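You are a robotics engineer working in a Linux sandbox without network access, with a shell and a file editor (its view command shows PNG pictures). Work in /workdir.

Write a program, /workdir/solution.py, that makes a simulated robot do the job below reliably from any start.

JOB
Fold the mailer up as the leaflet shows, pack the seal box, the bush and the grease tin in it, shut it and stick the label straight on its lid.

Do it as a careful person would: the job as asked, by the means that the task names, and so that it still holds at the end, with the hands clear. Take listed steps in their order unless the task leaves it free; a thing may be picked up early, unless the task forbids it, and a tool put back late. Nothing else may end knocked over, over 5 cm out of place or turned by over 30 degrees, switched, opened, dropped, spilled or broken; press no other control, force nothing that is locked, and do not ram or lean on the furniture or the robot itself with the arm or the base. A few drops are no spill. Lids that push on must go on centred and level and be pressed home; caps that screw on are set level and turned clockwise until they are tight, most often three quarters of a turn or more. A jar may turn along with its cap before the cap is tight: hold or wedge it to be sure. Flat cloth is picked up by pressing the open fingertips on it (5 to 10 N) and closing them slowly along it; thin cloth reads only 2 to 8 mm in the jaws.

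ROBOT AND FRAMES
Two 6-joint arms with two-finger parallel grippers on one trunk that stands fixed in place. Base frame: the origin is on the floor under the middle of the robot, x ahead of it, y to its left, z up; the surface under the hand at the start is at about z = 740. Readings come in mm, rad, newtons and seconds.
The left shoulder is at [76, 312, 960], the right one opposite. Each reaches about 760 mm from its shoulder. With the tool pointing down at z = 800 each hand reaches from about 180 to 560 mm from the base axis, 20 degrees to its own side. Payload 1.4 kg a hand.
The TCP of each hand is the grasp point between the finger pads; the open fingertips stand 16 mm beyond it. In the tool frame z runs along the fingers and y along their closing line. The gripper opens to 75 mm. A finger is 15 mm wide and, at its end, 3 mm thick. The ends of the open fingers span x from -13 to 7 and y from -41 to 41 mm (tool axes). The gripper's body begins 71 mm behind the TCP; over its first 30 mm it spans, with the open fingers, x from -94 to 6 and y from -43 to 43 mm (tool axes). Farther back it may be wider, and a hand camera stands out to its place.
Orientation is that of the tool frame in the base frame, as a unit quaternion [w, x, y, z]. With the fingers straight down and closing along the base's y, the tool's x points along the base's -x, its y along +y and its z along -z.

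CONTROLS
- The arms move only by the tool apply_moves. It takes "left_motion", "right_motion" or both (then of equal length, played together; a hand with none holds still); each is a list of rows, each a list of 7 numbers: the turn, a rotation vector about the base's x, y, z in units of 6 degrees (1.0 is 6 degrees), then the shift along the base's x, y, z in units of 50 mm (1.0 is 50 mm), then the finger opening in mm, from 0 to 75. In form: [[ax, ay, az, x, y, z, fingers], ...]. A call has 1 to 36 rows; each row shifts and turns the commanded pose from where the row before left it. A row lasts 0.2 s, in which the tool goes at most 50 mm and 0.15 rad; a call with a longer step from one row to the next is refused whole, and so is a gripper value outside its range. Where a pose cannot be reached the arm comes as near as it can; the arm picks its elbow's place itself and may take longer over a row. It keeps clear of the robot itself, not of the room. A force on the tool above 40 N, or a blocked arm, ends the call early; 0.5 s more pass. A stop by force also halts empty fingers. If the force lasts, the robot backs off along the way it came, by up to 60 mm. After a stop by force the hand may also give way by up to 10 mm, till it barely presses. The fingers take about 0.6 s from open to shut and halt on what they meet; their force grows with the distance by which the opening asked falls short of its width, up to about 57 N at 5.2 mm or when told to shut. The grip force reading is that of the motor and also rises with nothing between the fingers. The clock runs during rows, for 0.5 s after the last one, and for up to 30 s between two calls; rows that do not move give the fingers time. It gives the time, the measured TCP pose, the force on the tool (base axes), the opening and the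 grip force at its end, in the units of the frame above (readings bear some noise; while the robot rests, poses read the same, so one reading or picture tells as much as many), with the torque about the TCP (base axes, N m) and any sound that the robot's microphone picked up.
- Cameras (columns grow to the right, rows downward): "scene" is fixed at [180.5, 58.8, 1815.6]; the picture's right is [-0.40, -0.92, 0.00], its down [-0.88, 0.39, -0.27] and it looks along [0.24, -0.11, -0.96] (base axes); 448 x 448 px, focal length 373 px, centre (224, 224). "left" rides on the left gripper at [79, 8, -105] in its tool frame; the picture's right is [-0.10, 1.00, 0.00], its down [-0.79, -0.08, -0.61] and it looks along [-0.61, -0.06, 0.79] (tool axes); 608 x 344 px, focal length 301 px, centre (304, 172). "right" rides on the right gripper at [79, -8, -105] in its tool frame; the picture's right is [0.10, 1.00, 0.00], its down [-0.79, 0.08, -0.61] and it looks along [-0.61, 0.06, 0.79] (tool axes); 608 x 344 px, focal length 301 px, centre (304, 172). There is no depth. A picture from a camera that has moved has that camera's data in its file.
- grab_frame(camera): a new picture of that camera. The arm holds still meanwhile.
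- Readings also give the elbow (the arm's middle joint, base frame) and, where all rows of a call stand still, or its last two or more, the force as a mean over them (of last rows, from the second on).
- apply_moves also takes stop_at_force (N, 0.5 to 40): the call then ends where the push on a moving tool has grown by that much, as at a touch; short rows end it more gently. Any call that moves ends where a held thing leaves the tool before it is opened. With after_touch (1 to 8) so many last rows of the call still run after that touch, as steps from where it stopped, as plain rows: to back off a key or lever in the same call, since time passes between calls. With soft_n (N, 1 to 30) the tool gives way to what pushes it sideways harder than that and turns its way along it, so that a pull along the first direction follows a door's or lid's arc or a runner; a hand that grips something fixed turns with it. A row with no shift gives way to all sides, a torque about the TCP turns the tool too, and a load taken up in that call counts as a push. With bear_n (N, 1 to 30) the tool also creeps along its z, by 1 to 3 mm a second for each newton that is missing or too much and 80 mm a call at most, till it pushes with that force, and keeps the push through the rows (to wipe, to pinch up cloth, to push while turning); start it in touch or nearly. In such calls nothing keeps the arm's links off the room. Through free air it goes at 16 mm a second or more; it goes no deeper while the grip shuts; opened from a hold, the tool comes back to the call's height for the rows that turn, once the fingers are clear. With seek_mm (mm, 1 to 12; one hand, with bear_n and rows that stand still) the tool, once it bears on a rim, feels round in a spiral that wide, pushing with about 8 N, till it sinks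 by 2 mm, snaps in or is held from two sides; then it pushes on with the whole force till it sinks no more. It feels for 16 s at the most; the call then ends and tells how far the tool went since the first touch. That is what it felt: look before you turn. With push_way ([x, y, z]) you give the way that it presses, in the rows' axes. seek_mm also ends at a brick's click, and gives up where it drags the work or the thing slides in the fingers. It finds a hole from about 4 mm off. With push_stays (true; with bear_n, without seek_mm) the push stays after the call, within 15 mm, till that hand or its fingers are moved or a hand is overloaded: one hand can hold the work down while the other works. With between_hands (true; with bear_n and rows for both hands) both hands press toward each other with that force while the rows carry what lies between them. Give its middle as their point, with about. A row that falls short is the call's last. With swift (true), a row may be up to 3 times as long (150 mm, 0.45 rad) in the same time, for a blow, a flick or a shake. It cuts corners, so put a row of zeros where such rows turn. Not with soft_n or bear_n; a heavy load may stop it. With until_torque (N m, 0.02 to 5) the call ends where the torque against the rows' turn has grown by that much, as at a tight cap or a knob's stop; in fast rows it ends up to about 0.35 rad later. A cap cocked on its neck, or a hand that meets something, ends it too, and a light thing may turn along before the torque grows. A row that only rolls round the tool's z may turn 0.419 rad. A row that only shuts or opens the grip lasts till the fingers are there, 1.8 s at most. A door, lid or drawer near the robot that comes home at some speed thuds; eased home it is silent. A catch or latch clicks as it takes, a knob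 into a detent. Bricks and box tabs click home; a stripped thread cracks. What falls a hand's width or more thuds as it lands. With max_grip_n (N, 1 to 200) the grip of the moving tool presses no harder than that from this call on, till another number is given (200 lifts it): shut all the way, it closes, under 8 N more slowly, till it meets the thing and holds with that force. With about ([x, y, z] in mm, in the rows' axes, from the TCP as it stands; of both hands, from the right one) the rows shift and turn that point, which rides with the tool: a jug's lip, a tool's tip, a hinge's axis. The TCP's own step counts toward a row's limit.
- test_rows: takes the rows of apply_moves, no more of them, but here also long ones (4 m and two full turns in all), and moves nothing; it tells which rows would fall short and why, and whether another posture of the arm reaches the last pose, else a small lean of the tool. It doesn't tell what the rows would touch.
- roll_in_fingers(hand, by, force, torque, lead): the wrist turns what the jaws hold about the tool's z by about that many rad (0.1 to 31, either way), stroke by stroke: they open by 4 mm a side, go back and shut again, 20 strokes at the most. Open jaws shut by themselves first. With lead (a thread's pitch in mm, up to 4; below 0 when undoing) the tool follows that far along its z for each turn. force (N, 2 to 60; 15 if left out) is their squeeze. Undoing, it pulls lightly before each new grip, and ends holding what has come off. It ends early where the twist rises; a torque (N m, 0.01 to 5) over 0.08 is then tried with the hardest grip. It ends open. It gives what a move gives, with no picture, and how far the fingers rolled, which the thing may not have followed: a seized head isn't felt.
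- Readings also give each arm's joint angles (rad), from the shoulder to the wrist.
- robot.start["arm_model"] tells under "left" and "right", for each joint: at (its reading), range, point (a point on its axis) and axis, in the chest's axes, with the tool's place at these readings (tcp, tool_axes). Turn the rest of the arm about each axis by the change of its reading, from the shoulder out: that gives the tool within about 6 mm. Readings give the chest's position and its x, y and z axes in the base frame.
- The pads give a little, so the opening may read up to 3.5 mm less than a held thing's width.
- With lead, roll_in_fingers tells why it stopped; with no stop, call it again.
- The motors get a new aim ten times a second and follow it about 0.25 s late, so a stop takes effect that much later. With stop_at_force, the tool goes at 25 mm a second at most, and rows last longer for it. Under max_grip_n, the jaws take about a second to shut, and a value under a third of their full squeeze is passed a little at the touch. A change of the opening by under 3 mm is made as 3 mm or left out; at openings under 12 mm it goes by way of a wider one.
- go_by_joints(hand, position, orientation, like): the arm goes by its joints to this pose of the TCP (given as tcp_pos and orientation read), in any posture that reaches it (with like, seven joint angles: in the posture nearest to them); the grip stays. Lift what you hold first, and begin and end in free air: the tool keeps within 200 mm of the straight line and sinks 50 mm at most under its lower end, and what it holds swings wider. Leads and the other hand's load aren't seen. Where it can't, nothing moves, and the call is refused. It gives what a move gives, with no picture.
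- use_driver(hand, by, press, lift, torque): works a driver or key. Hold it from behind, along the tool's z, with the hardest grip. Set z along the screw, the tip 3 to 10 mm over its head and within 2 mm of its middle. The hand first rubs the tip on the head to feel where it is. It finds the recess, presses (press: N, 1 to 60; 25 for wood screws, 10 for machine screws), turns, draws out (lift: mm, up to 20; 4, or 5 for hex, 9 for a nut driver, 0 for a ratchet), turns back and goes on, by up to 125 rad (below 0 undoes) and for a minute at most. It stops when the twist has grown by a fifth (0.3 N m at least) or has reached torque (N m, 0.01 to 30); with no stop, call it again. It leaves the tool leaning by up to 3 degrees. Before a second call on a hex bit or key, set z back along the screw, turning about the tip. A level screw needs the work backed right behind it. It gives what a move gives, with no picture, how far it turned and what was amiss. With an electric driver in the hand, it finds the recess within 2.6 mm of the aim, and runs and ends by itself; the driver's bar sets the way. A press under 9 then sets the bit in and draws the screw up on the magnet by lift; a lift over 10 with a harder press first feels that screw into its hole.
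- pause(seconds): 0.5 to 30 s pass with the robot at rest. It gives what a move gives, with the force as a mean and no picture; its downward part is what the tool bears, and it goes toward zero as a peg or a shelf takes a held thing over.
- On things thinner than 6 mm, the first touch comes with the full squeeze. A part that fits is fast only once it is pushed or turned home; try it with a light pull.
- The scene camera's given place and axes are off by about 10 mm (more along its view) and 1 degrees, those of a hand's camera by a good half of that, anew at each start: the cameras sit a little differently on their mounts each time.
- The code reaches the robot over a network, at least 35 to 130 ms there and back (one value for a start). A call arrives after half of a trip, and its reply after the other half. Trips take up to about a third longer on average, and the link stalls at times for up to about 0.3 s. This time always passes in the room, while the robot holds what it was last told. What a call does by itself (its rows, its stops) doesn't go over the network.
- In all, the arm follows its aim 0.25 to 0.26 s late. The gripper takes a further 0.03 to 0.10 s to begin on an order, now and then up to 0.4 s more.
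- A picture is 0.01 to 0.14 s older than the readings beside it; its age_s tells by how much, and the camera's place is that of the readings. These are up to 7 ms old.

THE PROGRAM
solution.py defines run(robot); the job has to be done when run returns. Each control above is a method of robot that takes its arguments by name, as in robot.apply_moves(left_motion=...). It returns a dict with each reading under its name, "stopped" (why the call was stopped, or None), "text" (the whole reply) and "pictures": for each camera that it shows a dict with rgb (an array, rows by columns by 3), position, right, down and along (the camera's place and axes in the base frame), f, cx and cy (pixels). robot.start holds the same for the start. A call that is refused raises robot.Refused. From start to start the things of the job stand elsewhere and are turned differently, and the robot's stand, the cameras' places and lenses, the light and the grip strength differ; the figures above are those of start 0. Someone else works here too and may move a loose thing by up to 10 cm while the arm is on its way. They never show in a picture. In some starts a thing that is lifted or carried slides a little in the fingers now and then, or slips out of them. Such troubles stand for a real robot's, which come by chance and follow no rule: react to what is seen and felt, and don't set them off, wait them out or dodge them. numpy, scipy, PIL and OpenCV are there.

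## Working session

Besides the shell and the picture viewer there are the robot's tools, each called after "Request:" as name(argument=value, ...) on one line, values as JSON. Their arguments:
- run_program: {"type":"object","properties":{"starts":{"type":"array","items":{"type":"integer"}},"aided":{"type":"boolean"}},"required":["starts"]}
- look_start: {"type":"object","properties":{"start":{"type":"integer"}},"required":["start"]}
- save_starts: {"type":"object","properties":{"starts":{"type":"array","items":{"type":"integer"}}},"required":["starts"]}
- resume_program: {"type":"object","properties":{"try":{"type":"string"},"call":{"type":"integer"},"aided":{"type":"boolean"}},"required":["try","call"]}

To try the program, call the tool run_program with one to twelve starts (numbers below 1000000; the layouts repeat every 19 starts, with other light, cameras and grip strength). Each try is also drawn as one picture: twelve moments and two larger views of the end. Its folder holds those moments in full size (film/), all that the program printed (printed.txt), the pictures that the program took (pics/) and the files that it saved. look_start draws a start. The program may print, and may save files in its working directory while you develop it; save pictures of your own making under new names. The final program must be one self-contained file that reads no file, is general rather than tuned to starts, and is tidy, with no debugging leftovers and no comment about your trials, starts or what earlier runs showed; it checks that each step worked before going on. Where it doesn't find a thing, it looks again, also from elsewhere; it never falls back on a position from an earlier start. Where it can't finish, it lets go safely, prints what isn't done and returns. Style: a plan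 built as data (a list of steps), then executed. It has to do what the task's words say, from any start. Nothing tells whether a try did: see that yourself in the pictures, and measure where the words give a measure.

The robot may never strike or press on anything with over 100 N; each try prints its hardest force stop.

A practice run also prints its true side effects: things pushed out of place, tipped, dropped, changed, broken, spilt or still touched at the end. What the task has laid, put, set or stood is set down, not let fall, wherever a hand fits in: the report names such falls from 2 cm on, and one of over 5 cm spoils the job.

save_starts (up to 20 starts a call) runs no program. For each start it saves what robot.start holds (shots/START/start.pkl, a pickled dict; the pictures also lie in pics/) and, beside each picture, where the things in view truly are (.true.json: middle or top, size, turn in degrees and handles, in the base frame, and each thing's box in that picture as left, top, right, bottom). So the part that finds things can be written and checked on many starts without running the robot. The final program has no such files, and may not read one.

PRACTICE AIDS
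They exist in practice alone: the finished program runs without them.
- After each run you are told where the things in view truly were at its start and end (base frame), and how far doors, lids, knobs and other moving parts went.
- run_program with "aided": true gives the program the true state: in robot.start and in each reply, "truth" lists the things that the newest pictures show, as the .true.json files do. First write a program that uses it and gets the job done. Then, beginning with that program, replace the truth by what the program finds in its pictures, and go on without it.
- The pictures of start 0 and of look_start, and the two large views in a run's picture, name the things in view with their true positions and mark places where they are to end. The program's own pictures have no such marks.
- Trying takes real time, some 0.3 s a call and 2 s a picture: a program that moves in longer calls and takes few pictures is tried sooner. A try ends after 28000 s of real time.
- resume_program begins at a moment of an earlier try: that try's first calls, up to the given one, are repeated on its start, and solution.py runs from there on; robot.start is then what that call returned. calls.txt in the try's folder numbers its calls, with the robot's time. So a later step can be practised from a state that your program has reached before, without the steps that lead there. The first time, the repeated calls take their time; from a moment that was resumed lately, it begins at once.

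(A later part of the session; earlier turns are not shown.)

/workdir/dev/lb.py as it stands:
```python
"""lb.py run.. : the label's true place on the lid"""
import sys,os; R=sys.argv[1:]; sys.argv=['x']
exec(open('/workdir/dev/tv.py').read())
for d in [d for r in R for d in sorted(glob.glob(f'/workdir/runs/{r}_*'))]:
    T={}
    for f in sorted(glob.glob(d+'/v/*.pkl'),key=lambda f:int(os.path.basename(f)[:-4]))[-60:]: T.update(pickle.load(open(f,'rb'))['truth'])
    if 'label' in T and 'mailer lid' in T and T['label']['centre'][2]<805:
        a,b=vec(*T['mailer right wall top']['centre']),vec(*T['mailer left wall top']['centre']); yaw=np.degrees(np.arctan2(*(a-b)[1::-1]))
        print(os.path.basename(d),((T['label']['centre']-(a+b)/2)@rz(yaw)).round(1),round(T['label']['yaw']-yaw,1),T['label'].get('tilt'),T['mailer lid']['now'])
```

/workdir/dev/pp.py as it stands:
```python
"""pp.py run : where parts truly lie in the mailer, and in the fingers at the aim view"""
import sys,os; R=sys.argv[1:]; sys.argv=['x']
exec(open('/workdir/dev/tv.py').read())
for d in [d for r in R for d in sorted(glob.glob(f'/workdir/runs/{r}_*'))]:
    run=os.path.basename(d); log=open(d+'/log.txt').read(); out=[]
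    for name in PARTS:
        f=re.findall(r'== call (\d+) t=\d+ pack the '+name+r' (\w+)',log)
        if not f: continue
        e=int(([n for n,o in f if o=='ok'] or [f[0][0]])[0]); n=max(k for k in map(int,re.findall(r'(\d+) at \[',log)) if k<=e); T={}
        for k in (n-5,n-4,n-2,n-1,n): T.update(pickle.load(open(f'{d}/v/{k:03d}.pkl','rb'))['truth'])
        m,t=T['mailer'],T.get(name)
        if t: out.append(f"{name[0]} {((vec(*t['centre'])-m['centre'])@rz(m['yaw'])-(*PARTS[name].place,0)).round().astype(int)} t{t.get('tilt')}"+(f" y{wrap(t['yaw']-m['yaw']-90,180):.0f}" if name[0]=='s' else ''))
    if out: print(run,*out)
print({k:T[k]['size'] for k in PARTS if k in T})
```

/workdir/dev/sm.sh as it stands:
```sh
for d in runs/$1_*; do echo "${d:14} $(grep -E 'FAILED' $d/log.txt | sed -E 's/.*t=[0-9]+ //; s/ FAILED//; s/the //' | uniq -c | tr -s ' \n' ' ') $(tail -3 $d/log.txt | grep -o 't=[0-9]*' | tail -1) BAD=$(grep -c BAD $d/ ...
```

Request:
run_program(starts=[144,145,146,147,148,149,150,151,152,153,154,158], aided=true)

```text
start 144: the program ran to its end; ended at 1404 s after 716 calls; force stops 0; side effects: none; picture: runs/121_start144/film.png
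truly, at the start (base frame, mm): mailer middle [315.0, -137.0, 741.0], turned -127.0 degrees; seal box middle [242.0, 83.0, 748.0], turned -127.0 degrees; mailer inside top [319.0, -140.0, 743.0], turned -127.0 degrees; bush middle [480.0, 334.0, 749.0], turned -163.0 degrees; grease tin middle [254.0, 175.0, 749.0], turned 35.0 degrees; label middle [412.0, -445.0, 815.0], turned -55.0 degrees; mailer left front ear middle [317.0, 1.0, 741.0], turned to -0.0 degrees (shut 90.0, open 0.0); mailer left inner wall middle [428.0, 11.0, 741.0], turned to 0.0 degrees (shut 90.0, open 0.0); mailer left wall top middle [408.0, -15.0, 741.0], turned to 0.0 degrees (shut 90.0, open 0.0); mailer left outer wall middle [388.0, -41.0, 741.0], turned to -0.0 degrees (shut 90.0, open 0.0); mailer front wall middle [249.0, -87.0, 741.0], turned to 0.0 degrees (shut 90.0, open 0.0); mailer right outer wall middle [242.0, -233.0, 741.0], turned to -0.0 degrees (shut 90.0, open 0.0); mailer back wall middle [382.0, -188.0, 741.0], turned to -0.0 degrees (shut 90.0, open 0.0); mailer right back ear middle [314.0, -275.0, 741.0], turned to 0.0 degrees (shut 90.0, open 0.0); mailer left back ear middle [448.0, -98.0, 741.0], turned to 0.0 degrees (shut 90.0, open 0.0); mailer lid middle [447.0, -237.0, 741.0], turned to -0.0 degrees (shut 90.0, open 0.0)
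truly, at the end (base frame, mm): label middle [470.0, -40.0, 800.0], turned -79.0 degrees; label feeder middle [443.0, -423.0, 777.0], turned -55.0 degrees; mailer right wall top middle [486.0, -105.0, 801.0], turned to 80.0 degrees (shut 90.0, open 0.0); mailer right outer wall middle [487.0, -109.0, 771.0], turned to 89.6 degrees (shut 90.0, open 0.0); mailer right inner wall middle [485.0, -102.0, 773.0], turned to 99.2 degrees (shut 90.0, open 0.0); mailer right lid wing middle [485.0, -97.0, 777.0], turned to 91.5 degrees (shut 90.0, open 0.0); mailer left wall top middle [448.0, 66.0, 801.0], turned to 80.4 degrees (shut 90.0, open 0.0); mailer left outer wall middle [447.0, 69.0, 771.0], turned to 89.6 degrees (shut 90.0, open 0.0); mailer left inner wall middle [449.0, 62.0, 773.0], turned to 98.8 degrees (shut 90.0, open 0.0); mailer left lid wing middle [451.0, 57.0, 777.0], turned to 91.4 degrees (shut 90.0, open 0.0); mailer front wall middle [414.0, -32.0, 771.0], turned to 89.4 degrees (shut 90.0, open 0.0); mailer tuck flap middle [417.0, -31.0, 770.0], turned to 88.0 degrees (shut 90.0, open 0.0); mailer lid middle [467.0, -20.0, 798.0], turned to 91.5 degrees (shut 90.0, open 0.0)
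truly, parts that move: mailer left front ear turns from 90 (shut) to 0 (open) degrees: -0 at the start, -0 to 165.9 on the way, 89.5 at the end; mailer left inner wall turns from 90 (shut) to 0 (open) degrees: 0 at the start, 0 to 106.8 on the way, 98.8 at the end; mailer left wall top turns from 90 (shut) to 0 (open) degrees: 0 at the start, -0.4 to 98.4 on the way, 80.4 at the end; mailer left outer wall turns from 90 (shut) to 0 (open) degrees: -0 at the start, -0 to 90.6 on the way, 89.6 at the end; mailer front wall turns from 90 (shut) to 0 (open) degrees: 0 at the start, 0 to 123.7 on the way, 89.4 at the end; mailer right outer wall turns from 90 (shut) to 0 (open) degrees: -0 at the start, -0 to 90.7 on the way, 89.6 at the end; mailer back wall turns from 90 (shut) to 0 (open) degrees: -0 at the start, -0.1 to 137.4 on the way, 91 at the end; mailer right back ear turns from 90 (shut) to 0 (open) degrees: 0 at the start, -4.1 to 172 on the way, 89.5 at the end

start 145: the program ran to its end; ended at 1601 s after 789 calls; force stops 0; side effects: none; picture: runs/121_start145/film.png
truly, at the start (base frame, mm): mailer middle [314.0, 4.0, 741.0], turned -100.0 degrees; seal box middle [361.0, 394.0, 748.0], turned -27.0 degrees; mailer inside top [318.0, 4.0, 743.0], turned -100.0 degrees; bush middle [467.0, 337.0, 749.0], turned 114.0 degrees; grease tin middle [440.0, 246.0, 749.0], turned -110.0 degrees; label middle [512.0, -239.0, 815.0], turned -125.0 degrees; mailer left inner wall middle [346.0, 187.0, 741.0], turned to 0.0 degrees (shut 90.0, open 0.0); mailer left wall top middle [340.0, 156.0, 741.0], turned to 0.0 degrees (shut 90.0, open 0.0); mailer left outer wall middle [335.0, 123.0, 741.0], turned to -0.0 degrees (shut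 90.0, open 0.0); mailer right outer wall middle [293.0, -114.0, 741.0], turned to -0.0 degrees (shut 90.0, open 0.0); mailer right front ear middle [214.0, -91.0, 741.0], turned to -0.0 degrees (shut 90.0, open 0.0); mailer front wall middle [232.0, 19.0, 741.0], turned to 0.0 degrees (shut 90.0, open 0.0); mailer left front ear middle [252.0, 128.0, 741.0], turned to -0.0 degrees (shut 90.0, open 0.0); mailer right wall top middle [287.0, -147.0, 741.0], turned to 0.0 degrees (shut 90.0, open 0.0); mailer right back ear middle [376.0, -119.0, 741.0], turned to 0.0 degrees (shut 90.0, open 0.0); mailer right inner wall middle [282.0, -178.0, 741.0], turned to 0.0 degrees (shut 90.0, open 0.0)
truly, at the end (base frame, mm): label middle [442.0, 127.0, 800.0], turned -77.0 degrees; mailer left wall top middle [417.0, 234.0, 801.0], turned to 82.2 degrees (shut 90.0, open 0.0); mailer left outer wall middle [417.0, 237.0, 771.0], turned to 89.6 degrees (shut 90.0, open 0.0); mailer left inner wall middle [418.0, 230.0, 772.0], turned to 97.0 degrees (shut 90.0, open 0.0); mailer left lid wing middle [420.0, 225.0, 777.0], turned to 92.7 degrees (shut 90.0, open 0.0); mailer lid middle [438.0, 148.0, 798.0], turned to 91.5 degrees (shut 90.0, open 0.0); mailer front wall middle [384.0, 136.0, 771.0], turned to 89.4 degrees (shut 90.0, open 0.0); mailer tuck flap middle [387.0, 137.0, 770.0], turned to 88.1 degrees (shut 90.0, open 0.0); label feeder middle [543.0, -261.0, 777.0], turned -125.0 degrees; mailer back wall middle [489.0, 160.0, 771.0], turned to 91.0 degrees (shut 90.0, open 0.0); mailer right wall top middle [457.0, 63.0, 801.0], turned to 76.6 degrees (shut 90.0, open 0.0); mailer right inner wall middle [456.0, 67.0, 773.0], turned to 102.5 degrees (shut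 90.0, open 0.0); mailer right outer wall middle [457.0, 60.0, 771.0], turned to 89.7 degrees (shut 90.0, open 0.0)
truly, parts that move: mailer left inner wall turns from 90 (shut) to 0 (open) degrees: 0 at the start, 0 to 107.8 on the way, 97 at the end; mailer left wall top turns from 90 (shut) to 0 (open) degrees: 0 at the start, -0.2 to 98.2 on the way, 82.2 at the end; mailer left outer wall turns from 90 (shut) to 0 (open) degrees: -0 at the start, -0 to 90.6 on the way, 89.6 at the end; mailer right outer wall turns from 90 (shut) to 0 (open) degrees: -0 at the start, -0 to 91 on the way, 89.7 at the end; mailer right front ear turns from 90 (shut) to 0 (open) degrees: -0 at the start, -0 to 162.5 on the way, 90 at the end; mailer front wall turns from 90 (shut) to 0 (open) degrees: 0 at the start, 0 to 122.7 on the way, 89.4 at the end; mailer left front ear turns from 90 (shut) to 0 (open) degrees: -0 at the start, -0 to 166.2 on the way, 89.5 at the end; mailer right wall top turns from 90 (shut) to 0 (open) degrees: 0 at the start, -0.2 to 88.8 on the way, 76.6 at the end

start 146: the program ran to its end; ended at 1555 s after 788 calls; force stops 0; side effects: none; picture: runs/121_start146/film.png
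truly, at the start (base frame, mm): mailer middle [260.0, 97.0, 741.0], turned -83.0 degrees; seal box middle [537.0, 339.0, 748.0], turned -95.0 degrees; mailer inside top [264.0, 97.0, 743.0], turned -83.0 degrees; bush middle [351.0, 343.0, 749.0], turned 130.0 degrees; grease tin middle [421.0, 273.0, 749.0], turned -163.0 degrees; label middle [384.0, -376.0, 815.0], turned -127.0 degrees; mailer right outer wall middle [274.0, -23.0, 741.0], turned to -0.0 degrees (shut 90.0, open 0.0); mailer right wall top middle [278.0, -55.0, 741.0], turned to 0.0 degrees (shut 90.0, open 0.0); mailer right inner wall middle [282.0, -87.0, 741.0], turned to 0.0 degrees (shut 90.0, open 0.0); mailer right front ear middle [192.0, -24.0, 741.0], turned to -0.0 degrees (shut 90.0, open 0.0); mailer left back ear middle [327.0, 217.0, 741.0], turned to 0.0 degrees (shut 90.0, open 0.0); mailer right back ear middle [355.0, -3.0, 741.0], turned to 0.0 degrees (shut 90.0, open 0.0); mailer left lid wing middle [412.0, 218.0, 741.0], turned to 0.0 degrees (shut 90.0, open 0.0); mailer left inner wall middle [237.0, 281.0, 741.0], turned to 0.0 degrees (shut 90.0, open 0.0); mailer left wall top middle [241.0, 249.0, 741.0], turned to 0.0 degrees (shut 90.0, open 0.0); mailer left outer wall middle [245.0, 216.0, 741.0], turned to -0.0 degrees (shut 90.0, open 0.0)
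truly, at the end (base frame, mm): label middle [454.0, 57.0, 800.0], turned -80.0 degrees; label feeder middle [414.0, -399.0, 777.0], turned -127.0 degrees; mailer left wall top middle [434.0, 166.0, 801.0], turned to 82.0 degrees (shut 90.0, open 0.0); mailer left outer wall middle [433.0, 169.0, 771.0], turned to 89.6 degrees (shut 90.0, open 0.0); mailer left inner wall middle [435.0, 162.0, 772.0], turned to 97.2 degrees (shut 90.0, open 0.0); mailer left lid wing middle [437.0, 156.0, 777.0], turned to 94.5 degrees (shut 90.0, open 0.0); mailer lid middle [450.0, 80.0, 798.0], turned to 91.5 degrees (shut 90.0, open 0.0); mailer front wall middle [396.0, 70.0, 771.0], turned to 89.4 degrees (shut 90.0, open 0.0); mailer tuck flap middle [399.0, 70.0, 770.0], turned to 88.1 degrees (shut 90.0, open 0.0); mailer back wall middle [502.0, 89.0, 771.0], turned to 91.0 degrees (shut 90.0, open 0.0); mailer right wall top middle [465.0, -7.0, 801.0], turned to 77.4 degrees (shut 90.0, open 0.0); mailer right inner wall middle [465.0, -3.0, 773.0], turned to 101.8 degrees (shut 90.0, open 0.0); mailer right outer wall middle [466.0, -10.0, 771.0], turned to 89.7 degrees (shut 90.0, open 0.0)
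truly, parts that move: mailer right outer wall turns from 90 (shut) to 0 (open) degrees: -0 at the start, -0 to 91.1 on the way, 89.7 at the end; mailer right wall top turns from 90 (shut) to 0 (open) degrees: 0 at the start, -0.2 to 86.9 on the way, 77.4 at the end; mailer right inner wall turns from 90 (shut) to 0 (open) degrees: 0 at the start, -0.1 to 110.4 on the way, 101.8 at the end; mailer right front ear turns from 90 (shut) to 0 (open) degrees: -0 at the start, -0 to 164.9 on the way, 89.6 at the end; mailer left back ear turns from 90 (shut) to 0 (open) degrees: 0 at the start, -4.9 to 171.9 on the way, 89.6 at the end; mailer right back ear turns from 90 (shut) to 0 (open) degrees: 0 at the start, -5.1 to 171.1 on the way, 89.5 at the end; mailer left lid wing turns from 90 (shut) to 0 (open) degrees: 0 at the start, -1.9 to 162 on the way, 94.5 at the end; mailer left inner wall turns from 90 (shut) to 0 (open) degrees: 0 at the start, 0 to 110.1 on the way, 97.2 at the end

start 147: the program ran to its end; ended at 1431 s after 739 calls; force stops 0; side effects: none; picture: runs/121_start147/film.png
truly, at the start (base frame, mm): mailer middle [286.0, -100.0, 741.0], turned -92.0 degrees; seal box middle [438.0, 207.0, 748.0], turned 50.0 degrees; mailer inside top [290.0, -100.0, 743.0], turned -92.0 degrees; bush middle [397.0, 126.0, 749.0], turned 22.0 degrees; grease tin middle [444.0, 299.0, 749.0], turned 107.0 degrees; label middle [319.0, -447.0, 815.0], turned -61.0 degrees; mailer back wall middle [370.0, -103.0, 741.0], turned to -0.0 degrees (shut 90.0, open 0.0); mailer right outer wall middle [282.0, -220.0, 741.0], turned to -0.0 degrees (shut 90.0, open 0.0); mailer left inner wall middle [293.0, 86.0, 741.0], turned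 to 0.0 degrees (shut 90.0, open 0.0); mailer front wall middle [203.0, -97.0, 741.0], turned to 0.0 degrees (shut 90.0, open 0.0); mailer right back ear middle [365.0, -214.0, 741.0], turned to 0.0 degrees (shut 90.0, open 0.0); mailer left wall top middle [292.0, 53.0, 741.0], turned to 0.0 degrees (shut 90.0, open 0.0); mailer right wall top middle [281.0, -253.0, 741.0], turned to 0.0 degrees (shut 90.0, open 0.0); mailer left outer wall middle [290.0, 21.0, 741.0], turned to -0.0 degrees (shut 90.0, open 0.0); mailer left back ear middle [372.0, 8.0, 741.0], turned to 0.0 degrees (shut 90.0, open 0.0); mailer lid middle [452.0, -105.0, 741.0], turned to -0.0 degrees (shut 90.0, open 0.0)
truly, at the end (base frame, mm): label middle [451.0, 58.0, 800.0], turned -79.0 degrees; label feeder middle [352.0, -429.0, 777.0], turned -61.0 degrees; mailer left wall top middle [431.0, 164.0, 801.0], turned to 82.6 degrees (shut 90.0, open 0.0); mailer left outer wall middle [430.0, 167.0, 771.0], turned to 89.6 degrees (shut 90.0, open 0.0); mailer left inner wall middle [431.0, 160.0, 772.0], turned to 96.7 degrees (shut 90.0, open 0.0); mailer left lid wing middle [433.0, 155.0, 777.0], turned to 91.7 degrees (shut 90.0, open 0.0); mailer lid middle [448.0, 78.0, 798.0], turned to 91.5 degrees (shut 90.0, open 0.0); mailer front wall middle [395.0, 67.0, 771.0], turned to 89.4 degrees (shut 90.0, open 0.0); mailer tuck flap middle [398.0, 68.0, 770.0], turned to 88.1 degrees (shut 90.0, open 0.0); mailer back wall middle [500.0, 88.0, 771.0], turned to 91.0 degrees (shut 90.0, open 0.0); mailer right wall top middle [465.0, -8.0, 801.0], turned to 75.8 degrees (shut 90.0, open 0.0); mailer right outer wall middle [466.0, -11.0, 771.0], turned to 89.7 degrees (shut 90.0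, open 0.0)
truly, parts that move: mailer back wall turns from 90 (shut) to 0 (open) degrees: -0 at the start, -0 to 138.5 on the way, 91 at the end; mailer right outer wall turns from 90 (shut) to 0 (open) degrees: -0 at the start, -0 to 91.3 on the way, 89.7 at the end; mailer left inner wall turns from 90 (shut) to 0 (open) degrees: 0 at the start, 0 to 107.8 on the way, 96.7 at the end; mailer front wall turns from 90 (shut) to 0 (open) degrees: 0 at the start, 0 to 122.3 on the way, 89.4 at the end; mailer right back ear turns from 90 (shut) to 0 (open) degrees: 0 at the start, -5.7 to 171.9 on the way, 89.7 at the end; mailer left wall top turns from 90 (shut) to 0 (open) degrees: 0 at the start, -0.1 to 98.2 on the way, 82.6 at the end; mailer right wall top turns from 90 (shut) to 0 (open) degrees: 0 at the start, -0.2 to 83.7 on the way, 75.8 at the end; mailer left outer wall turns from 90 (shut) to 0 (open) degrees: -0 at the start, -0 to 90.5 on the way, 89.6 at the end

start 148: the program ran to its end; ended at 1553 s after 807 calls; force stops 0; side effects: none; picture: runs/121_start148/film.png
truly, at the start (base frame, mm): mailer middle [341.0, 0.0, 741.0], turned -103.0 degrees; seal box middle [256.0, 249.0, 748.0], turned 165.0 degrees; mailer inside top [345.0, -1.0, 743.0], turned -103.0 degrees; bush middle [334.0, 325.0, 749.0], turned -108.0 degrees; grease tin middle [504.0, 175.0, 749.0], turned 29.0 degrees; label middle [420.0, -254.0, 815.0], turned -114.0 degrees; mailer right outer wall middle [315.0, -117.0, 741.0], turned to -0.0 degrees (shut 90.0, open 0.0); mailer right wall top middle [307.0, -149.0, 741.0], turned to 0.0 degrees (shut 90.0, open 0.0); mailer right front ear middle [236.0, -90.0, 741.0], turned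 to -0.0 degrees (shut 90.0, open 0.0); mailer right back ear middle [397.0, -126.0, 741.0], turned to 0.0 degrees (shut 90.0, open 0.0); mailer right inner wall middle [300.0, -181.0, 741.0], turned to 0.0 degrees (shut 90.0, open 0.0); mailer front wall middle [260.0, 19.0, 741.0], turned to 0.0 degrees (shut 90.0, open 0.0); mailer back wall middle [423.0, -18.0, 741.0], turned to -0.0 degrees (shut 90.0, open 0.0); mailer right lid wing middle [481.0, -135.0, 741.0], turned to 0.0 degrees (shut 90.0, open 0.0); label feeder middle [454.0, -269.0, 777.0], turned -114.0 degrees; mailer lid middle [502.0, -36.0, 741.0], turned to -0.0 degrees (shut 90.0, open 0.0)
truly, at the end (base frame, mm): label middle [438.0, 59.0, 800.0], turned -79.0 degrees; label feeder middle [454.0, -269.0, 777.0], turned -114.0 degrees; mailer left wall top middle [417.0, 162.0, 801.0], turned to 81.9 degrees (shut 90.0, open 0.0); mailer left outer wall middle [417.0, 165.0, 771.0], turned to 89.6 degrees (shut 90.0, open 0.0); mailer left inner wall middle [418.0, 158.0, 772.0], turned to 97.3 degrees (shut 90.0, open 0.0); mailer left lid wing middle [420.0, 153.0, 777.0], turned to 92.2 degrees (shut 90.0, open 0.0); mailer lid middle [435.0, 76.0, 798.0], turned to 91.5 degrees (shut 90.0, open 0.0); mailer front wall middle [382.0, 65.0, 771.0], turned to 89.4 degrees (shut 90.0, open 0.0); mailer tuck flap middle [385.0, 65.0, 770.0], turned to 88.1 degrees (shut 90.0, open 0.0); mailer back wall middle [487.0, 86.0, 771.0], turned to 91.0 degrees (shut 90.0, open 0.0); mailer right wall top middle [453.0, -10.0, 801.0], turned to 76.4 degrees (shut 90.0, open 0.0); mailer right outer wall middle [453.0, -13.0, 771.0], turned to 89.7 degrees (shut 90.0, open 0.0); mailer right inner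 wall middle [452.0, -7.0, 773.0], turned to 102.7 degrees (shut 90.0, open 0.0)
truly, parts that move: mailer right outer wall turns from 90 (shut) to 0 (open) degrees: -0 at the start, -0 to 91.7 on the way, 89.7 at the end; mailer right wall top turns from 90 (shut) to 0 (open) degrees: 0 at the start, -0.1 to 83.6 on the way, 76.4 at the end; mailer right front ear turns from 90 (shut) to 0 (open) degrees: -0 at the start, -0 to 161.5 on the way, 89.5 at the end; mailer right back ear turns from 90 (shut) to 0 (open) degrees: 0 at the start, -7.3 to 170.8 on the way, 89.6 at the end; mailer right inner wall turns from 90 (shut) to 0 (open) degrees: 0 at the start, 0 to 111.2 on the way, 102.7 at the end; mailer front wall turns from 90 (shut) to 0 (open) degrees: 0 at the start, 0 to 118 on the way, 89.4 at the end; mailer back wall turns from 90 (shut) to 0 (open) degrees: -0 at the start, -0 to 139.6 on the way, 91 at the end; mailer right lid wing turns from 90 (shut) to 0 (open) degrees: 0 at the start, 0 to 160.3 on the way, 93.8 at the end

start 149: the program ran to its end; ended at 1431 s after 746 calls; force stops 0; side effects: none; picture: runs/121_start149/film.png
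truly, at the start (base frame, mm): mailer middle [354.0, -152.0, 741.0], turned -96.0 degrees; seal box middle [394.0, 276.0, 748.0], turned -49.0 degrees; mailer inside top [358.0, -152.0, 743.0], turned -96.0 degrees; bush middle [493.0, 115.0, 749.0], turned 159.0 degrees; grease tin middle [631.0, 136.0, 749.0], turned 51.0 degrees; label middle [343.0, -451.0, 815.0], turned -109.0 degrees; mailer right outer wall middle [341.0, -272.0, 741.0], turned to -0.0 degrees (shut 90.0, open 0.0); mailer front wall middle [271.0, -143.0, 741.0], turned to 0.0 degrees (shut 90.0, open 0.0); mailer right front ear middle [260.0, -254.0, 741.0], turned to -0.0 degrees (shut 90.0, open 0.0); mailer right wall top middle [338.0, -304.0, 741.0], turned to 0.0 degrees (shut 90.0, open 0.0); mailer back wall middle [437.0, -161.0, 741.0], turned to -0.0 degrees (shut 90.0, open 0.0); mailer right back ear middle [424.0, -271.0, 741.0], turned to 0.0 degrees (shut 90.0, open 0.0); mailer right inner wall middle [334.0, -337.0, 741.0], turned to 0.0 degrees (shut 90.0, open 0.0); mailer left outer wall middle [366.0, -32.0, 741.0], turned to -0.0 degrees (shut 90.0, open 0.0); mailer left front ear middle [284.0, -33.0, 741.0], turned to -0.0 degrees (shut 90.0, open 0.0); mailer right lid wing middle [508.0, -270.0, 741.0], turned to 0.0 degrees (shut 90.0, open 0.0)
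truly, at the end (base frame, mm): label middle [443.0, 81.0, 800.0], turned -78.0 degrees; label feeder middle [379.0, -464.0, 777.0], turned -109.0 degrees; mailer left wall top middle [420.0, 187.0, 801.0], turned to 83.0 degrees (shut 90.0, open 0.0); mailer left outer wall middle [419.0, 190.0, 771.0], turned to 89.6 degrees (shut 90.0, open 0.0); mailer left inner wall middle [420.0, 183.0, 772.0], turned to 96.2 degrees (shut 90.0, open 0.0); mailer left lid wing middle [423.0, 178.0, 777.0], turned to 94.2 degrees (shut 90.0, open 0.0); mailer lid middle [439.0, 102.0, 798.0], turned to 91.5 degrees (shut 90.0, open 0.0); mailer front wall middle [386.0, 90.0, 771.0], turned to 89.4 degrees (shut 90.0, open 0.0); mailer tuck flap middle [389.0, 90.0, 770.0], turned to 88.0 degrees (shut 90.0, open 0.0); mailer back wall middle [491.0, 113.0, 771.0], turned to 91.0 degrees (shut 90.0, open 0.0); mailer right wall top middle [458.0, 16.0, 801.0], turned to 78.6 degrees (shut 90.0, open 0.0); mailer right inner wall middle [457.0, 20.0, 773.0], turned to 100.6 degrees (shut 90.0, open 0.0); mailer right outer wall middle [459.0, 13.0, 771.0], turned to 89.6 degrees (shut 90.0, open 0.0)
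truly, parts that move: mailer right outer wall turns from 90 (shut) to 0 (open) degrees: -0 at the start, -0 to 91.2 on the way, 89.6 at the end; mailer front wall turns from 90 (shut) to 0 (open) degrees: 0 at the start, 0 to 122.4 on the way, 89.4 at the end; mailer right front ear turns from 90 (shut) to 0 (open) degrees: -0 at the start, -0 to 165 on the way, 89.5 at the end; mailer right wall top turns from 90 (shut) to 0 (open) degrees: 0 at the start, -0.2 to 88 on the way, 78.6 at the end; mailer back wall turns from 90 (shut) to 0 (open) degrees: -0 at the start, -0 to 137.9 on the way, 91 at the end; mailer right back ear turns from 90 (shut) to 0 (open) degrees: 0 at the start, -4.8 to 172 on the way, 89.6 at the end; mailer right inner wall turns from 90 (shut) to 0 (open) degrees: 0 at the start, 0 to 110 on the way, 100.6 at the end; mailer left outer wall turns from 90 (shut) to 0 (open) degrees: -0 at the start, -0 to 90.4 on the way, 89.6 at the end

start 150: the program ran to its end; ended at 1629 s after 815 calls; force stops 0; side effects: none; picture: runs/121_start150/film.png
truly, at the start (base frame, mm): mailer middle [281.0, -40.0, 741.0], turned -58.0 degrees; seal box middle [272.0, 205.0, 748.0], turned -20.0 degrees; mailer inside top [285.0, -37.0, 743.0], turned -58.0 degrees; bush middle [360.0, 298.0, 749.0], turned 92.0 degrees; grease tin middle [419.0, 224.0, 749.0], turned 143.0 degrees; label middle [431.0, -315.0, 815.0], turned -60.0 degrees; mailer front wall middle [211.0, -84.0, 741.0], turned to 0.0 degrees (shut 90.0, open 0.0); mailer back wall middle [352.0, 5.0, 741.0], turned to -0.0 degrees (shut 90.0, open 0.0); mailer right outer wall middle [346.0, -142.0, 741.0], turned to -0.0 degrees (shut 90.0, open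 0.0); mailer right front ear middle [271.0, -177.0, 741.0], turned to -0.0 degrees (shut 90.0, open 0.0); mailer left outer wall middle [217.0, 62.0, 741.0], turned to -0.0 degrees (shut 90.0, open 0.0); mailer left front ear middle [153.0, 11.0, 741.0], turned to -0.0 degrees (shut 90.0, open 0.0); mailer right back ear middle [410.0, -90.0, 741.0], turned to 0.0 degrees (shut 90.0, open 0.0); mailer right wall top middle [363.0, -169.0, 741.0], turned to 0.0 degrees (shut 90.0, open 0.0); mailer left back ear middle [291.0, 98.0, 741.0], turned to 0.0 degrees (shut 90.0, open 0.0); mailer left wall top middle [199.0, 90.0, 741.0], turned to 0.0 degrees (shut 90.0, open 0.0)
truly, at the end (base frame, mm): label middle [453.0, 69.0, 800.0], turned -76.0 degrees; label feeder middle [464.0, -296.0, 777.0], turned -60.0 degrees; mailer left wall top middle [430.0, 172.0, 801.0], turned to 82.2 degrees (shut 90.0, open 0.0); mailer left outer wall middle [429.0, 175.0, 771.0], turned to 89.6 degrees (shut 90.0, open 0.0); mailer left inner wall middle [431.0, 168.0, 772.0], turned to 97.0 degrees (shut 90.0, open 0.0); mailer left lid wing middle [433.0, 163.0, 777.0], turned to 92.8 degrees (shut 90.0, open 0.0); mailer lid middle [453.0, 87.0, 798.0], turned to 91.5 degrees (shut 90.0, open 0.0); mailer front wall middle [400.0, 74.0, 771.0], turned to 89.4 degrees (shut 90.0, open 0.0); mailer tuck flap middle [402.0, 74.0, 770.0], turned to 88.1 degrees (shut 90.0, open 0.0); mailer back wall middle [504.0, 101.0, 771.0], turned to 91.0 degrees (shut 90.0, open 0.0); mailer right wall top middle [474.0, 2.0, 801.0], turned to 80.4 degrees (shut 90.0, open 0.0); mailer right outer wall middle [475.0, -1.0, 771.0], turned to 89.6 degrees (shut 90.0, open 0.0); mailer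 right inner wall middle [473.0, 6.0, 773.0], turned to 98.8 degrees (shut 90.0, open 0.0)
truly, parts that move: mailer front wall turns from 90 (shut) to 0 (open) degrees: 0 at the start, 0 to 113.7 on the way, 89.4 at the end; mailer back wall turns from 90 (shut) to 0 (open) degrees: -0 at the start, -0 to 138.5 on the way, 91 at the end; mailer right outer wall turns from 90 (shut) to 0 (open) degrees: -0 at the start, -0 to 91.7 on the way, 89.6 at the end; mailer right front ear turns from 90 (shut) to 0 (open) degrees: -0 at the start, -0 to 161.3 on the way, 89.5 at the end; mailer left outer wall turns from 90 (shut) to 0 (open) degrees: -0 at the start, -1.7 to 90.4 on the way, 89.6 at the end; mailer left front ear turns from 90 (shut) to 0 (open) degrees: -0 at the start, -0 to 162.8 on the way, 89.5 at the end; mailer right back ear turns from 90 (shut) to 0 (open) degrees: 0 at the start, -5.7 to 172 on the way, 89.7 at the end; mailer right wall top turns from 90 (shut) to 0 (open) degrees: 0 at the start, -0.3 to 97 on the way, 80.4 at the end

start 151: the program ran to its end; ended at 1503 s after 779 calls; force stops 0; side effects: none; picture: runs/121_start151/film.png
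truly, at the start (base frame, mm): mailer middle [371.0, -13.0, 741.0], turned -95.0 degrees; seal box middle [305.0, 251.0, 748.0], turned 58.0 degrees; mailer inside top [375.0, -14.0, 743.0], turned -95.0 degrees; bush middle [252.0, 155.0, 749.0], turned -146.0 degrees; grease tin middle [412.0, 361.0, 749.0], turned 136.0 degrees; label middle [413.0, -334.0, 815.0], turned -122.0 degrees; mailer right front ear middle [280.0, -118.0, 741.0], turned to -0.0 degrees (shut 90.0, open 0.0); mailer right outer wall middle [361.0, -134.0, 741.0], turned to -0.0 degrees (shut 90.0, open 0.0); mailer right wall top middle [359.0, -166.0, 741.0], turned to 0.0 degrees (shut 90.0, open 0.0); mailer front wall middle [288.0, -7.0, 741.0], turned to 0.0 degrees (shut 90.0, open 0.0); mailer right inner wall middle [356.0, -198.0, 741.0], turned to 0.0 degrees (shut 90.0, open 0.0); mailer right back ear middle [444.0, -131.0, 741.0], turned to 0.0 degrees (shut 90.0, open 0.0); mailer left inner wall middle [386.0, 172.0, 741.0], turned to 0.0 degrees (shut 90.0, open 0.0); mailer back wall middle [454.0, -20.0, 741.0], turned to -0.0 degrees (shut 90.0, open 0.0); mailer left wall top middle [383.0, 139.0, 741.0], turned to 0.0 degrees (shut 90.0, open 0.0); mailer left outer wall middle [381.0, 107.0, 741.0], turned to -0.0 degrees (shut 90.0, open 0.0)
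truly, at the end (base frame, mm): label middle [459.0, 73.0, 800.0], turned -77.0 degrees; label feeder middle [445.0, -355.0, 777.0], turned -122.0 degrees; mailer left wall top middle [431.0, 177.0, 801.0], turned to 83.1 degrees (shut 90.0, open 0.0); mailer left outer wall middle [430.0, 180.0, 771.0], turned to 89.6 degrees (shut 90.0, open 0.0); mailer left inner wall middle [432.0, 174.0, 772.0], turned to 96.2 degrees (shut 90.0, open 0.0); mailer left lid wing middle [434.0, 168.0, 777.0], turned to 92.8 degrees (shut 90.0, open 0.0); mailer lid middle [452.0, 92.0, 798.0], turned to 91.5 degrees (shut 90.0, open 0.0); mailer front wall middle [399.0, 79.0, 771.0], turned to 89.4 degrees (shut 90.0, open 0.0); mailer tuck flap middle [402.0, 80.0, 770.0], turned to 88.1 degrees (shut 90.0, open 0.0); mailer back wall middle [504.0, 105.0, 771.0], turned to 91.0 degrees (shut 90.0, open 0.0); mailer right wall top middle [473.0, 7.0, 801.0], turned to 80.6 degrees (shut 90.0, open 0.0); mailer right inner wall middle [472.0, 11.0, 773.0], turned to 98.6 degrees (shut 90.0, open 0.0)
truly, parts that move: mailer right front ear turns from 90 (shut) to 0 (open) degrees: -0 at the start, -0 to 168.2 on the way, 89.5 at the end; mailer right outer wall turns from 90 (shut) to 0 (open) degrees: -0 at the start, -0 to 90.5 on the way, 89.6 at the end; mailer right wall top turns from 90 (shut) to 0 (open) degrees: 0 at the start, 0 to 93 on the way, 80.6 at the end; mailer front wall turns from 90 (shut) to 0 (open) degrees: 0 at the start, 0 to 130.7 on the way, 89.4 at the end; mailer right inner wall turns from 90 (shut) to 0 (open) degrees: 0 at the start, 0 to 109.3 on the way, 98.6 at the end; mailer right back ear turns from 90 (shut) to 0 (open) degrees: 0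 at the start, -6.9 to 172 on the way, 89.5 at the end; mailer left inner wall turns from 90 (shut) to 0 (open) degrees: 0 at the start, 0 to 108.6 on the way, 96.2 at the end; mailer back wall turns from 90 (shut) to 0 (open) degrees: -0 at the start, -0 to 139.5 on the way, 91 at the end

start 152: the program ran to its end; ended at 1570 s after 786 calls; force stops 0; side effects: none; picture: runs/121_start152/film.png
truly, at the start (base frame, mm): mailer middle [348.0, -16.0, 741.0], turned -110.0 degrees; seal box middle [540.0, 325.0, 748.0], turned 172.0 degrees; mailer inside top [352.0, -17.0, 743.0], turned -110.0 degrees; bush middle [264.0, 166.0, 749.0], turned 145.0 degrees; grease tin middle [518.0, 162.0, 749.0], turned 98.0 degrees; label middle [490.0, -373.0, 815.0], turned -111.0 degrees; mailer right outer wall middle [307.0, -129.0, 741.0], turned to -0.0 degrees (shut 90.0, open 0.0); mailer right wall top middle [296.0, -160.0, 741.0], turned to 0.0 degrees (shut 90.0, open 0.0); mailer left inner wall middle [411.0, 159.0, 741.0], turned to 0.0 degrees (shut 90.0, open 0.0); mailer right front ear middle [233.0, -93.0, 741.0], turned to -0.0 degrees (shut 90.0, open 0.0); mailer left front ear middle [308.0, 117.0, 741.0], turned to -0.0 degrees (shut 90.0, open 0.0); mailer right back ear middle [388.0, -148.0, 741.0], turned to 0.0 degrees (shut 90.0, open 0.0); mailer left wall top middle [400.0, 129.0, 741.0], turned to 0.0 degrees (shut 90.0, open 0.0); mailer right inner wall middle [285.0, -191.0, 741.0], turned to 0.0 degrees (shut 90.0, open 0.0); mailer left outer wall middle [389.0, 98.0, 741.0], turned to -0.0 degrees (shut 90.0, open 0.0); mailer front wall middle [270.0, 12.0, 741.0], turned to 0.0 degrees (shut 90.0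, open 0.0)
truly, at the end (base frame, mm): label middle [429.0, 58.0, 800.0], turned -75.0 degrees; mailer left wall top middle [402.0, 158.0, 801.0], turned to 82.9 degrees (shut 90.0, open 0.0); label feeder middle [526.0, -387.0, 777.0], turned -111.0 degrees; mailer left outer wall middle [401.0, 161.0, 771.0], turned to 89.6 degrees (shut 90.0, open 0.0); mailer left inner wall middle [403.0, 154.0, 772.0], turned to 96.4 degrees (shut 90.0, open 0.0); mailer left lid wing middle [405.0, 150.0, 777.0], turned to 89.8 degrees (shut 90.0, open 0.0); mailer lid middle [425.0, 73.0, 798.0], turned to 91.5 degrees (shut 90.0, open 0.0); mailer front wall middle [372.0, 59.0, 771.0], turned to 89.4 degrees (shut 90.0, open 0.0); mailer tuck flap middle [375.0, 60.0, 770.0], turned to 88.1 degrees (shut 90.0, open 0.0); mailer back wall middle [476.0, 86.0, 771.0], turned to 91.0 degrees (shut 90.0, open 0.0); mailer right wall top middle [446.0, -12.0, 801.0], turned to 81.9 degrees (shut 90.0, open 0.0); mailer right outer wall middle [447.0, -15.0, 771.0], turned to 89.6 degrees (shut 90.0, open 0.0); mailer right inner wall middle [446.0, -8.0, 772.0], turned to 97.3 degrees (shut 90.0, open 0.0)
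truly, parts that move: mailer right outer wall turns from 90 (shut) to 0 (open) degrees: -0 at the start, -0 to 90.6 on the way, 89.6 at the end; mailer right wall top turns from 90 (shut) to 0 (open) degrees: 0 at the start, -0.2 to 98.1 on the way, 81.9 at the end; mailer left inner wall turns from 90 (shut) to 0 (open) degrees: 0 at the start, 0 to 108.6 on the way, 96.4 at the end; mailer right front ear turns from 90 (shut) to 0 (open) degrees: -0 at the start, -0 to 164.4 on the way, 89.5 at the end; mailer left front ear turns from 90 (shut) to 0 (open) degrees: -0 at the start, -0 to 166 on the way, 89.5 at the end; mailer right back ear turns from 90 (shut) to 0 (open) degrees: 0 at the start, -5.3 to 172 on the way, 89.5 at the end; mailer left wall top turns from 90 (shut) to 0 (open) degrees: 0 at the start, -0.1 to 97.8 on the way, 82.9 at the end; mailer right inner wall turns from 90 (shut) to 0 (open) degrees: 0 at the start, 0 to 109 on the way, 97.3 at the end

start 153: the program ran to its end; ended at 1573 s after 797 calls; force stops 0; side effects: none; picture: runs/121_start153/film.png
truly, at the start (base frame, mm): mailer middle [331.0, 72.0, 741.0], turned -81.0 degrees; seal box middle [490.0, 367.0, 748.0], turned 46.0 degrees; mailer inside top [334.0, 72.0, 743.0], turned -81.0 degrees; bush middle [405.0, 312.0, 749.0], turned 41.0 degrees; grease tin middle [403.0, 437.0, 749.0], turned 81.0 degrees; label middle [488.0, -248.0, 815.0], turned -69.0 degrees; mailer right front ear middle [267.0, -51.0, 741.0], turned to -0.0 degrees (shut 90.0, open 0.0); mailer left inner wall middle [302.0, 255.0, 741.0], turned to 0.0 degrees (shut 90.0, open 0.0); mailer front wall middle [248.0, 59.0, 741.0], turned to -0.0 degrees (shut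 90.0, open 0.0); mailer left wall top middle [307.0, 223.0, 741.0], turned to 0.0 degrees (shut 90.0, open 0.0); mailer right outer wall middle [349.0, -47.0, 741.0], turned to -0.0 degrees (shut 90.0, open 0.0); mailer right wall top middle [354.0, -80.0, 741.0], turned to 0.0 degrees (shut 90.0, open 0.0); mailer left outer wall middle [312.0, 191.0, 741.0], turned to -0.0 degrees (shut 90.0, open 0.0); mailer left back ear middle [395.0, 194.0, 741.0], turned to 0.0 degrees (shut 90.0, open 0.0); mailer right inner wall middle [359.0, -112.0, 741.0], turned to 0.0 degrees (shut 90.0, open 0.0); mailer right back ear middle [429.0, -25.0, 741.0], turned to 0.0 degrees (shut 90.0, open 0.0)
truly, at the end (base frame, mm): label middle [428.0, 22.0, 800.0], turned -78.0 degrees; mailer left wall top middle [399.0, 125.0, 801.0], turned to 81.9 degrees (shut 90.0, open 0.0); mailer left outer wall middle [398.0, 128.0, 771.0], turned to 89.6 degrees (shut 90.0, open 0.0); label feeder middle [523.0, -235.0, 777.0], turned -69.0 degrees; mailer left inner wall middle [400.0, 121.0, 772.0], turned to 97.4 degrees (shut 90.0, open 0.0); mailer left lid wing middle [402.0, 116.0, 777.0], turned to 92.1 degrees (shut 90.0, open 0.0); mailer right wall top middle [441.0, -45.0, 801.0], turned to 80.4 degrees (shut 90.0, open 0.0); mailer lid middle [420.0, 40.0, 798.0], turned to 91.5 degrees (shut 90.0, open 0.0); mailer front wall middle [367.0, 27.0, 771.0], turned to 89.4 degrees (shut 90.0, open 0.0); mailer tuck flap middle [370.0, 28.0, 770.0], turned to 88.1 degrees (shut 90.0, open 0.0); mailer right outer wall middle [441.0, -49.0, 771.0], turned to 89.6 degrees (shut 90.0, open 0.0); mailer right inner wall middle [440.0, -42.0, 773.0], turned to 98.8 degrees (shut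 90.0, open 0.0); mailer back wall middle [472.0, 52.0, 771.0], turned to 91.0 degrees (shut 90.0, open 0.0)
truly, parts that move: mailer right front ear turns from 90 (shut) to 0 (open) degrees: -0 at the start, -0 to 161.3 on the way, 89.5 at the end; mailer left inner wall turns from 90 (shut) to 0 (open) degrees: 0 at the start, 0 to 107.7 on the way, 97.4 at the end; mailer front wall turns from 90 (shut) to 0 (open) degrees: -0 at the start, -0 to 120.1 on the way, 89.4 at the end; mailer left wall top turns from 90 (shut) to 0 (open) degrees: 0 at the start, -0.2 to 98.1 on the way, 81.9 at the end; mailer right outer wall turns from 90 (shut) to 0 (open) degrees: -0 at the start, -0.2 to 90.6 on the way, 89.6 at the end; mailer right wall top turns from 90 (shut) to 0 (open) degrees: 0 at the start, -0.3 to 96.4 on the way, 80.4 at the end; mailer left outer wall turns from 90 (shut) to 0 (open) degrees: -0 at the start, -0 to 90.6 on the way, 89.6 at the end; mailer left back ear turns from 90 (shut) to 0 (open) degrees: 0 at the start, -6.4 to 171.1 on the way, 89.5 at the end

start 154: the program ran to its end; ended at 1520 s after 786 calls; force stops 0; side effects: none; picture: runs/121_start154/film.png
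truly, at the start (base frame, mm): mailer middle [431.0, 134.0, 741.0], turned -86.0 degrees; seal box middle [308.0, 402.0, 748.0], turned -155.0 degrees; mailer inside top [435.0, 135.0, 743.0], turned -86.0 degrees; bush middle [572.0, 328.0, 749.0], turned 164.0 degrees; grease tin middle [525.0, 404.0, 749.0], turned -95.0 degrees; label middle [466.0, -234.0, 815.0], turned -88.0 degrees; mailer right front ear middle [357.0, 18.0, 741.0], turned to -0.0 degrees (shut 90.0, open 0.0); mailer front wall middle [348.0, 128.0, 741.0], turned to 0.0 degrees (shut 90.0, open 0.0); mailer right outer wall middle [440.0, 14.0, 741.0], turned to -0.0 degrees (shut 90.0, open 0.0); mailer left front ear middle [341.0, 239.0, 741.0], turned to -0.0 degrees (shut 90.0, open 0.0); mailer right wall top middle [442.0, -19.0, 741.0], turned to 0.0 degrees (shut 90.0, open 0.0); mailer right inner wall middle [445.0, -51.0, 741.0], turned to 0.0 degrees (shut 90.0, open 0.0); mailer left inner wall middle [417.0, 320.0, 741.0], turned to 0.0 degrees (shut 90.0, open 0.0); mailer left wall top middle [420.0, 287.0, 741.0], turned to 0.0 degrees (shut 90.0, open 0.0); mailer left outer wall middle [422.0, 255.0, 741.0], turned to -0.0 degrees (shut 90.0, open 0.0); mailer right back ear middle [521.0, 30.0, 741.0], turned to 0.0 degrees (shut 90.0, open 0.0)
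truly, at the end (base frame, mm): label middle [427.0, 59.0, 800.0], turned -73.0 degrees; mailer left wall top middle [402.0, 161.0, 801.0], turned to 82.1 degrees (shut 90.0, open 0.0); mailer left outer wall middle [402.0, 164.0, 771.0], turned to 89.6 degrees (shut 90.0, open 0.0); label feeder middle [503.0, -233.0, 777.0], turned -88.0 degrees; mailer left inner wall middle [403.0, 157.0, 772.0], turned to 97.2 degrees (shut 90.0, open 0.0); mailer left lid wing middle [405.0, 152.0, 777.0], turned to 90.9 degrees (shut 90.0, open 0.0); mailer lid middle [423.0, 75.0, 798.0], turned to 91.5 degrees (shut 90.0, open 0.0); mailer front wall middle [369.0, 63.0, 771.0], turned to 89.4 degrees (shut 90.0, open 0.0); mailer tuck flap middle [372.0, 64.0, 770.0], turned to 88.1 degrees (shut 90.0, open 0.0); mailer back wall middle [474.0, 87.0, 771.0], turned to 91.0 degrees (shut 90.0, open 0.0); mailer right wall top middle [442.0, -10.0, 801.0], turned to 82.9 degrees (shut 90.0, open 0.0); mailer right outer wall middle [443.0, -14.0, 771.0], turned to 89.6 degrees (shut 90.0, open 0.0); mailer right inner wall middle [441.0, -7.0, 772.0], turned to 96.4 degrees (shut 90.0, open 0.0)
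truly, parts that move: mailer right front ear turns from 90 (shut) to 0 (open) degrees: -0 at the start, -0 to 161 on the way, 89.5 at the end; mailer front wall turns from 90 (shut) to 0 (open) degrees: 0 at the start, 0 to 125 on the way, 89.4 at the end; mailer right outer wall turns from 90 (shut) to 0 (open) degrees: -0 at the start, -0 to 90.8 on the way, 89.6 at the end; mailer left front ear turns from 90 (shut) to 0 (open) degrees: -0 at the start, -0 to 165.4 on the way, 89.5 at the end; mailer right wall top turns from 90 (shut) to 0 (open) degrees: 0 at the start, -0.3 to 97.4 on the way, 82.9 at the end; mailer right inner wall turns from 90 (shut) to 0 (open) degrees: 0 at the start, 0 to 106.9 on the way, 96.4 at the end; mailer left inner wall turns from 90 (shut) to 0 (open) degrees: 0 at the start, 0 to 107.6 on the way, 97.2 at the end; mailer left wall top turns from 90 (shut) to 0 (open) degrees: 0 at the start, 0 to 98.1 on the way, 82.1 at the end

start 158: the program ran to its end; ended at 1554 s after 793 calls; force stops 2, the hardest at 40 N; side effects: none; picture: runs/121_start158/film.png
truly, at the start (base frame, mm): mailer middle [253.0, -95.0, 741.0], turned -60.0 degrees; seal box middle [448.0, 298.0, 748.0], turned 79.0 degrees; mailer inside top [257.0, -93.0, 743.0], turned -60.0 degrees; grease tin middle [327.0, 217.0, 749.0], turned -26.0 degrees; label middle [356.0, -367.0, 815.0], turned -59.0 degrees; mailer back wall middle [326.0, -53.0, 741.0], turned to -0.0 degrees (shut 90.0, open 0.0); mailer right back ear middle [380.0, -151.0, 741.0], turned to 0.0 degrees (shut 90.0, open 0.0); mailer right outer wall middle [313.0, -199.0, 741.0], turned to -0.0 degrees (shut 90.0, open 0.0); mailer left lid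 wing middle [347.0, 75.0, 741.0], turned to 0.0 degrees (shut 90.0, open 0.0); mailer right wall top middle [329.0, -228.0, 741.0], turned to 0.0 degrees (shut 90.0, open 0.0); mailer front wall middle [181.0, -136.0, 741.0], turned to 0.0 degrees (shut 90.0, open 0.0); mailer right front ear middle [237.0, -232.0, 741.0], turned to -0.0 degrees (shut 90.0, open 0.0); mailer right inner wall middle [345.0, -256.0, 741.0], turned to 0.0 degrees (shut 90.0, open 0.0); mailer right lid wing middle [447.0, -100.0, 741.0], turned to 0.0 degrees (shut 90.0, open 0.0); mailer lid middle [397.0, -13.0, 741.0], turned to -0.0 degrees (shut 90.0, open 0.0); mailer left back ear middle [270.0, 43.0, 741.0], turned to 0.0 degrees (shut 90.0, open 0.0)
truly, at the end (base frame, mm): label middle [453.0, 71.0, 800.0], turned -78.0 degrees; label feeder middle [388.0, -348.0, 777.0], turned -59.0 degrees; mailer left wall top middle [433.0, 174.0, 801.0], turned to 81.1 degrees (shut 90.0, open 0.0); mailer left outer wall middle [432.0, 177.0, 771.0], turned to 89.6 degrees (shut 90.0, open 0.0); mailer left inner wall middle [433.0, 170.0, 773.0], turned to 98.1 degrees (shut 90.0, open 0.0); mailer left lid wing middle [436.0, 165.0, 777.0], turned to 93.5 degrees (shut 90.0, open 0.0); mailer lid middle [452.0, 88.0, 798.0], turned to 91.5 degrees (shut 90.0, open 0.0); mailer front wall middle [399.0, 76.0, 771.0], turned to 89.4 degrees (shut 90.0, open 0.0); mailer tuck flap middle [402.0, 77.0, 770.0], turned to 88.1 degrees (shut 90.0, open 0.0); mailer back wall middle [504.0, 100.0, 771.0], turned to 91.0 degrees (shut 90.0, open 0.0); mailer right wall top middle [471.0, 2.0, 801.0], turned to 79.4 degrees (shut 90.0, open 0.0); mailer right inner wall middle [470.0,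 6.0, 773.0], turned to 99.8 degrees (shut 90.0, open 0.0); mailer right outer wall middle [471.0, -1.0, 771.0], turned to 89.6 degrees (shut 90.0, open 0.0)
truly, parts that move: mailer back wall turns from 90 (shut) to 0 (open) degrees: -0 at the start, -0 to 140.7 on the way, 91 at the end; mailer right back ear turns from 90 (shut) to 0 (open) degrees: 0 at the start, -9.7 to 172 on the way, 89.9 at the end; mailer right outer wall turns from 90 (shut) to 0 (open) degrees: -0 at the start, -2.2 to 91 on the way, 89.6 at the end; mailer left lid wing turns from 90 (shut) to 0 (open) degrees: 0 at the start, -2.1 to 159.6 on the way, 93.5 at the end; mailer right wall top turns from 90 (shut) to 0 (open) degrees: 0 at the start, -0.3 to 91.3 on the way, 79.4 at the end; mailer front wall turns from 90 (shut) to 0 (open) degrees: 0 at the start, 0 to 118.2 on the way, 89.4 at the end; mailer right front ear turns from 90 (shut) to 0 (open) degrees: -0 at the start, -0 to 168 on the way, 89.8 at the end; mailer right inner wall turns from 90 (shut) to 0 (open) degrees: 0 at the start, 0 to 110.8 on the way, 99.8 at the end
```

```bash
cd /workdir; bash dev/sm.sh 121 2>&1 | cut -c1-260; python3 dev/lb.py 121; python3 dev/pp.py 121 | cut -c1-160
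```

```text
144  t=1400 BAD=0 0
145  1 bend front wall up 1 crease front wall  t=1598 BAD=0 0
146  1 bend back wall up 1 bend front wall further  t=1551 BAD=0 0
147  1 bend front wall further  t=1427 BAD=0 0
148  1 bend front wall further  t=1550 BAD=0 0
149  1 shut lid  t=1428 BAD=0 0
150  2 bend back wall up 2 bend front wall up 1 bend front wall further  t=1625 BAD=0 0
151  t=1499 BAD=0 0
152  1 shut lid  t=1567 BAD=0 0
153  2 bend front wall up 1 bend front wall further  t=1570 BAD=0 0
154  1 bend front wall further  t=1516 BAD=0 0
158  1 bend back wall up 1 bend front wall up  t=1551 BAD=0 2
121_start144 [20.7 -1.5 -1. ] -1.5 2 91.5
121_start145 [22.1 -0.  -1. ] -0.2 3 91.5
121_start146 [22.9  0.5 -1. ] -0.2 3 91.5
121_start147 [20.2 -0.9 -1. ] -0.2 3 91.5
121_start148 [17.3 -0.5 -1. ] -0.8 3 91.5
121_start149 [20.9 -0.5 -1. ] -0.5 3 91.5
121_start150 [17.7 -3.5 -1. ] -0.5 3 91.5
121_start151 [20.1  2.2 -1. ] -0.9 3 91.5
121_start152 [15.8  1.1 -1. ] 0.5 3 91.5
121_start153 [19.4  3.4 -1. ] -1.9 3 91.5
121_start154 [17.2  1.1 -1. ] 3.8 3 91.5
121_start158 [16.8 -2.7 -1. ] -0.5 3 91.5
121_start144 s [-2  5 10] t0 y-1 g [ 4  5 11] t0 b [-1  9 11] t0
121_start145 s [-2  1 10] t0 y-1 g [ 3  4 11] t0 b [-1  4 11] t0
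121_start146 s [-3  7 10] t0 y-2 g [ 2  8 11] t0 b [-1  4 11] t0
121_start147 s [-1  8 10] t0 y-1 g [ 4  5 11] t0 b [-1  5 11] t0
121_start148 s [-3  3 10] t0 y-2 g [ 2  4 11] t0 b [-2  4 11] t0
121_start149 s [-2  7 10] t0 y-1 g [ 2 11 11] t0 b [-3  7 11] t0
121_start150 s [-4  6 10] t0 y1 g [ 2  9 11] t0 b [-1  6 11] t0
121_start151 s [-2  4 10] t0 y-1 g [ 3  4 11] t0 b [-2  6 11] t0
121_start152 s [-1  3 10] t0 y-1 g [ 2  4 11] t0 b [ 3 -4 17] t105
121_start153 s [-1  2 10] t0 y-1 g [ 4  5 11] t0 b [-1  5 11] t0
121_start154 s [-2  5 10] t0 y-3 g [ 4  8 11] t0 b [-1  4 11] t0
121_start158 s [-1 -1 10] t0 y-1 g [ 6  0 11] t0 b [-1  6 11] t0
{'seal box': [70.0, 46.0, 17.0], 'grease tin': [47.0, 47.0, 18.0], 'bush': [34.0, 34.0, 18.0]}
```

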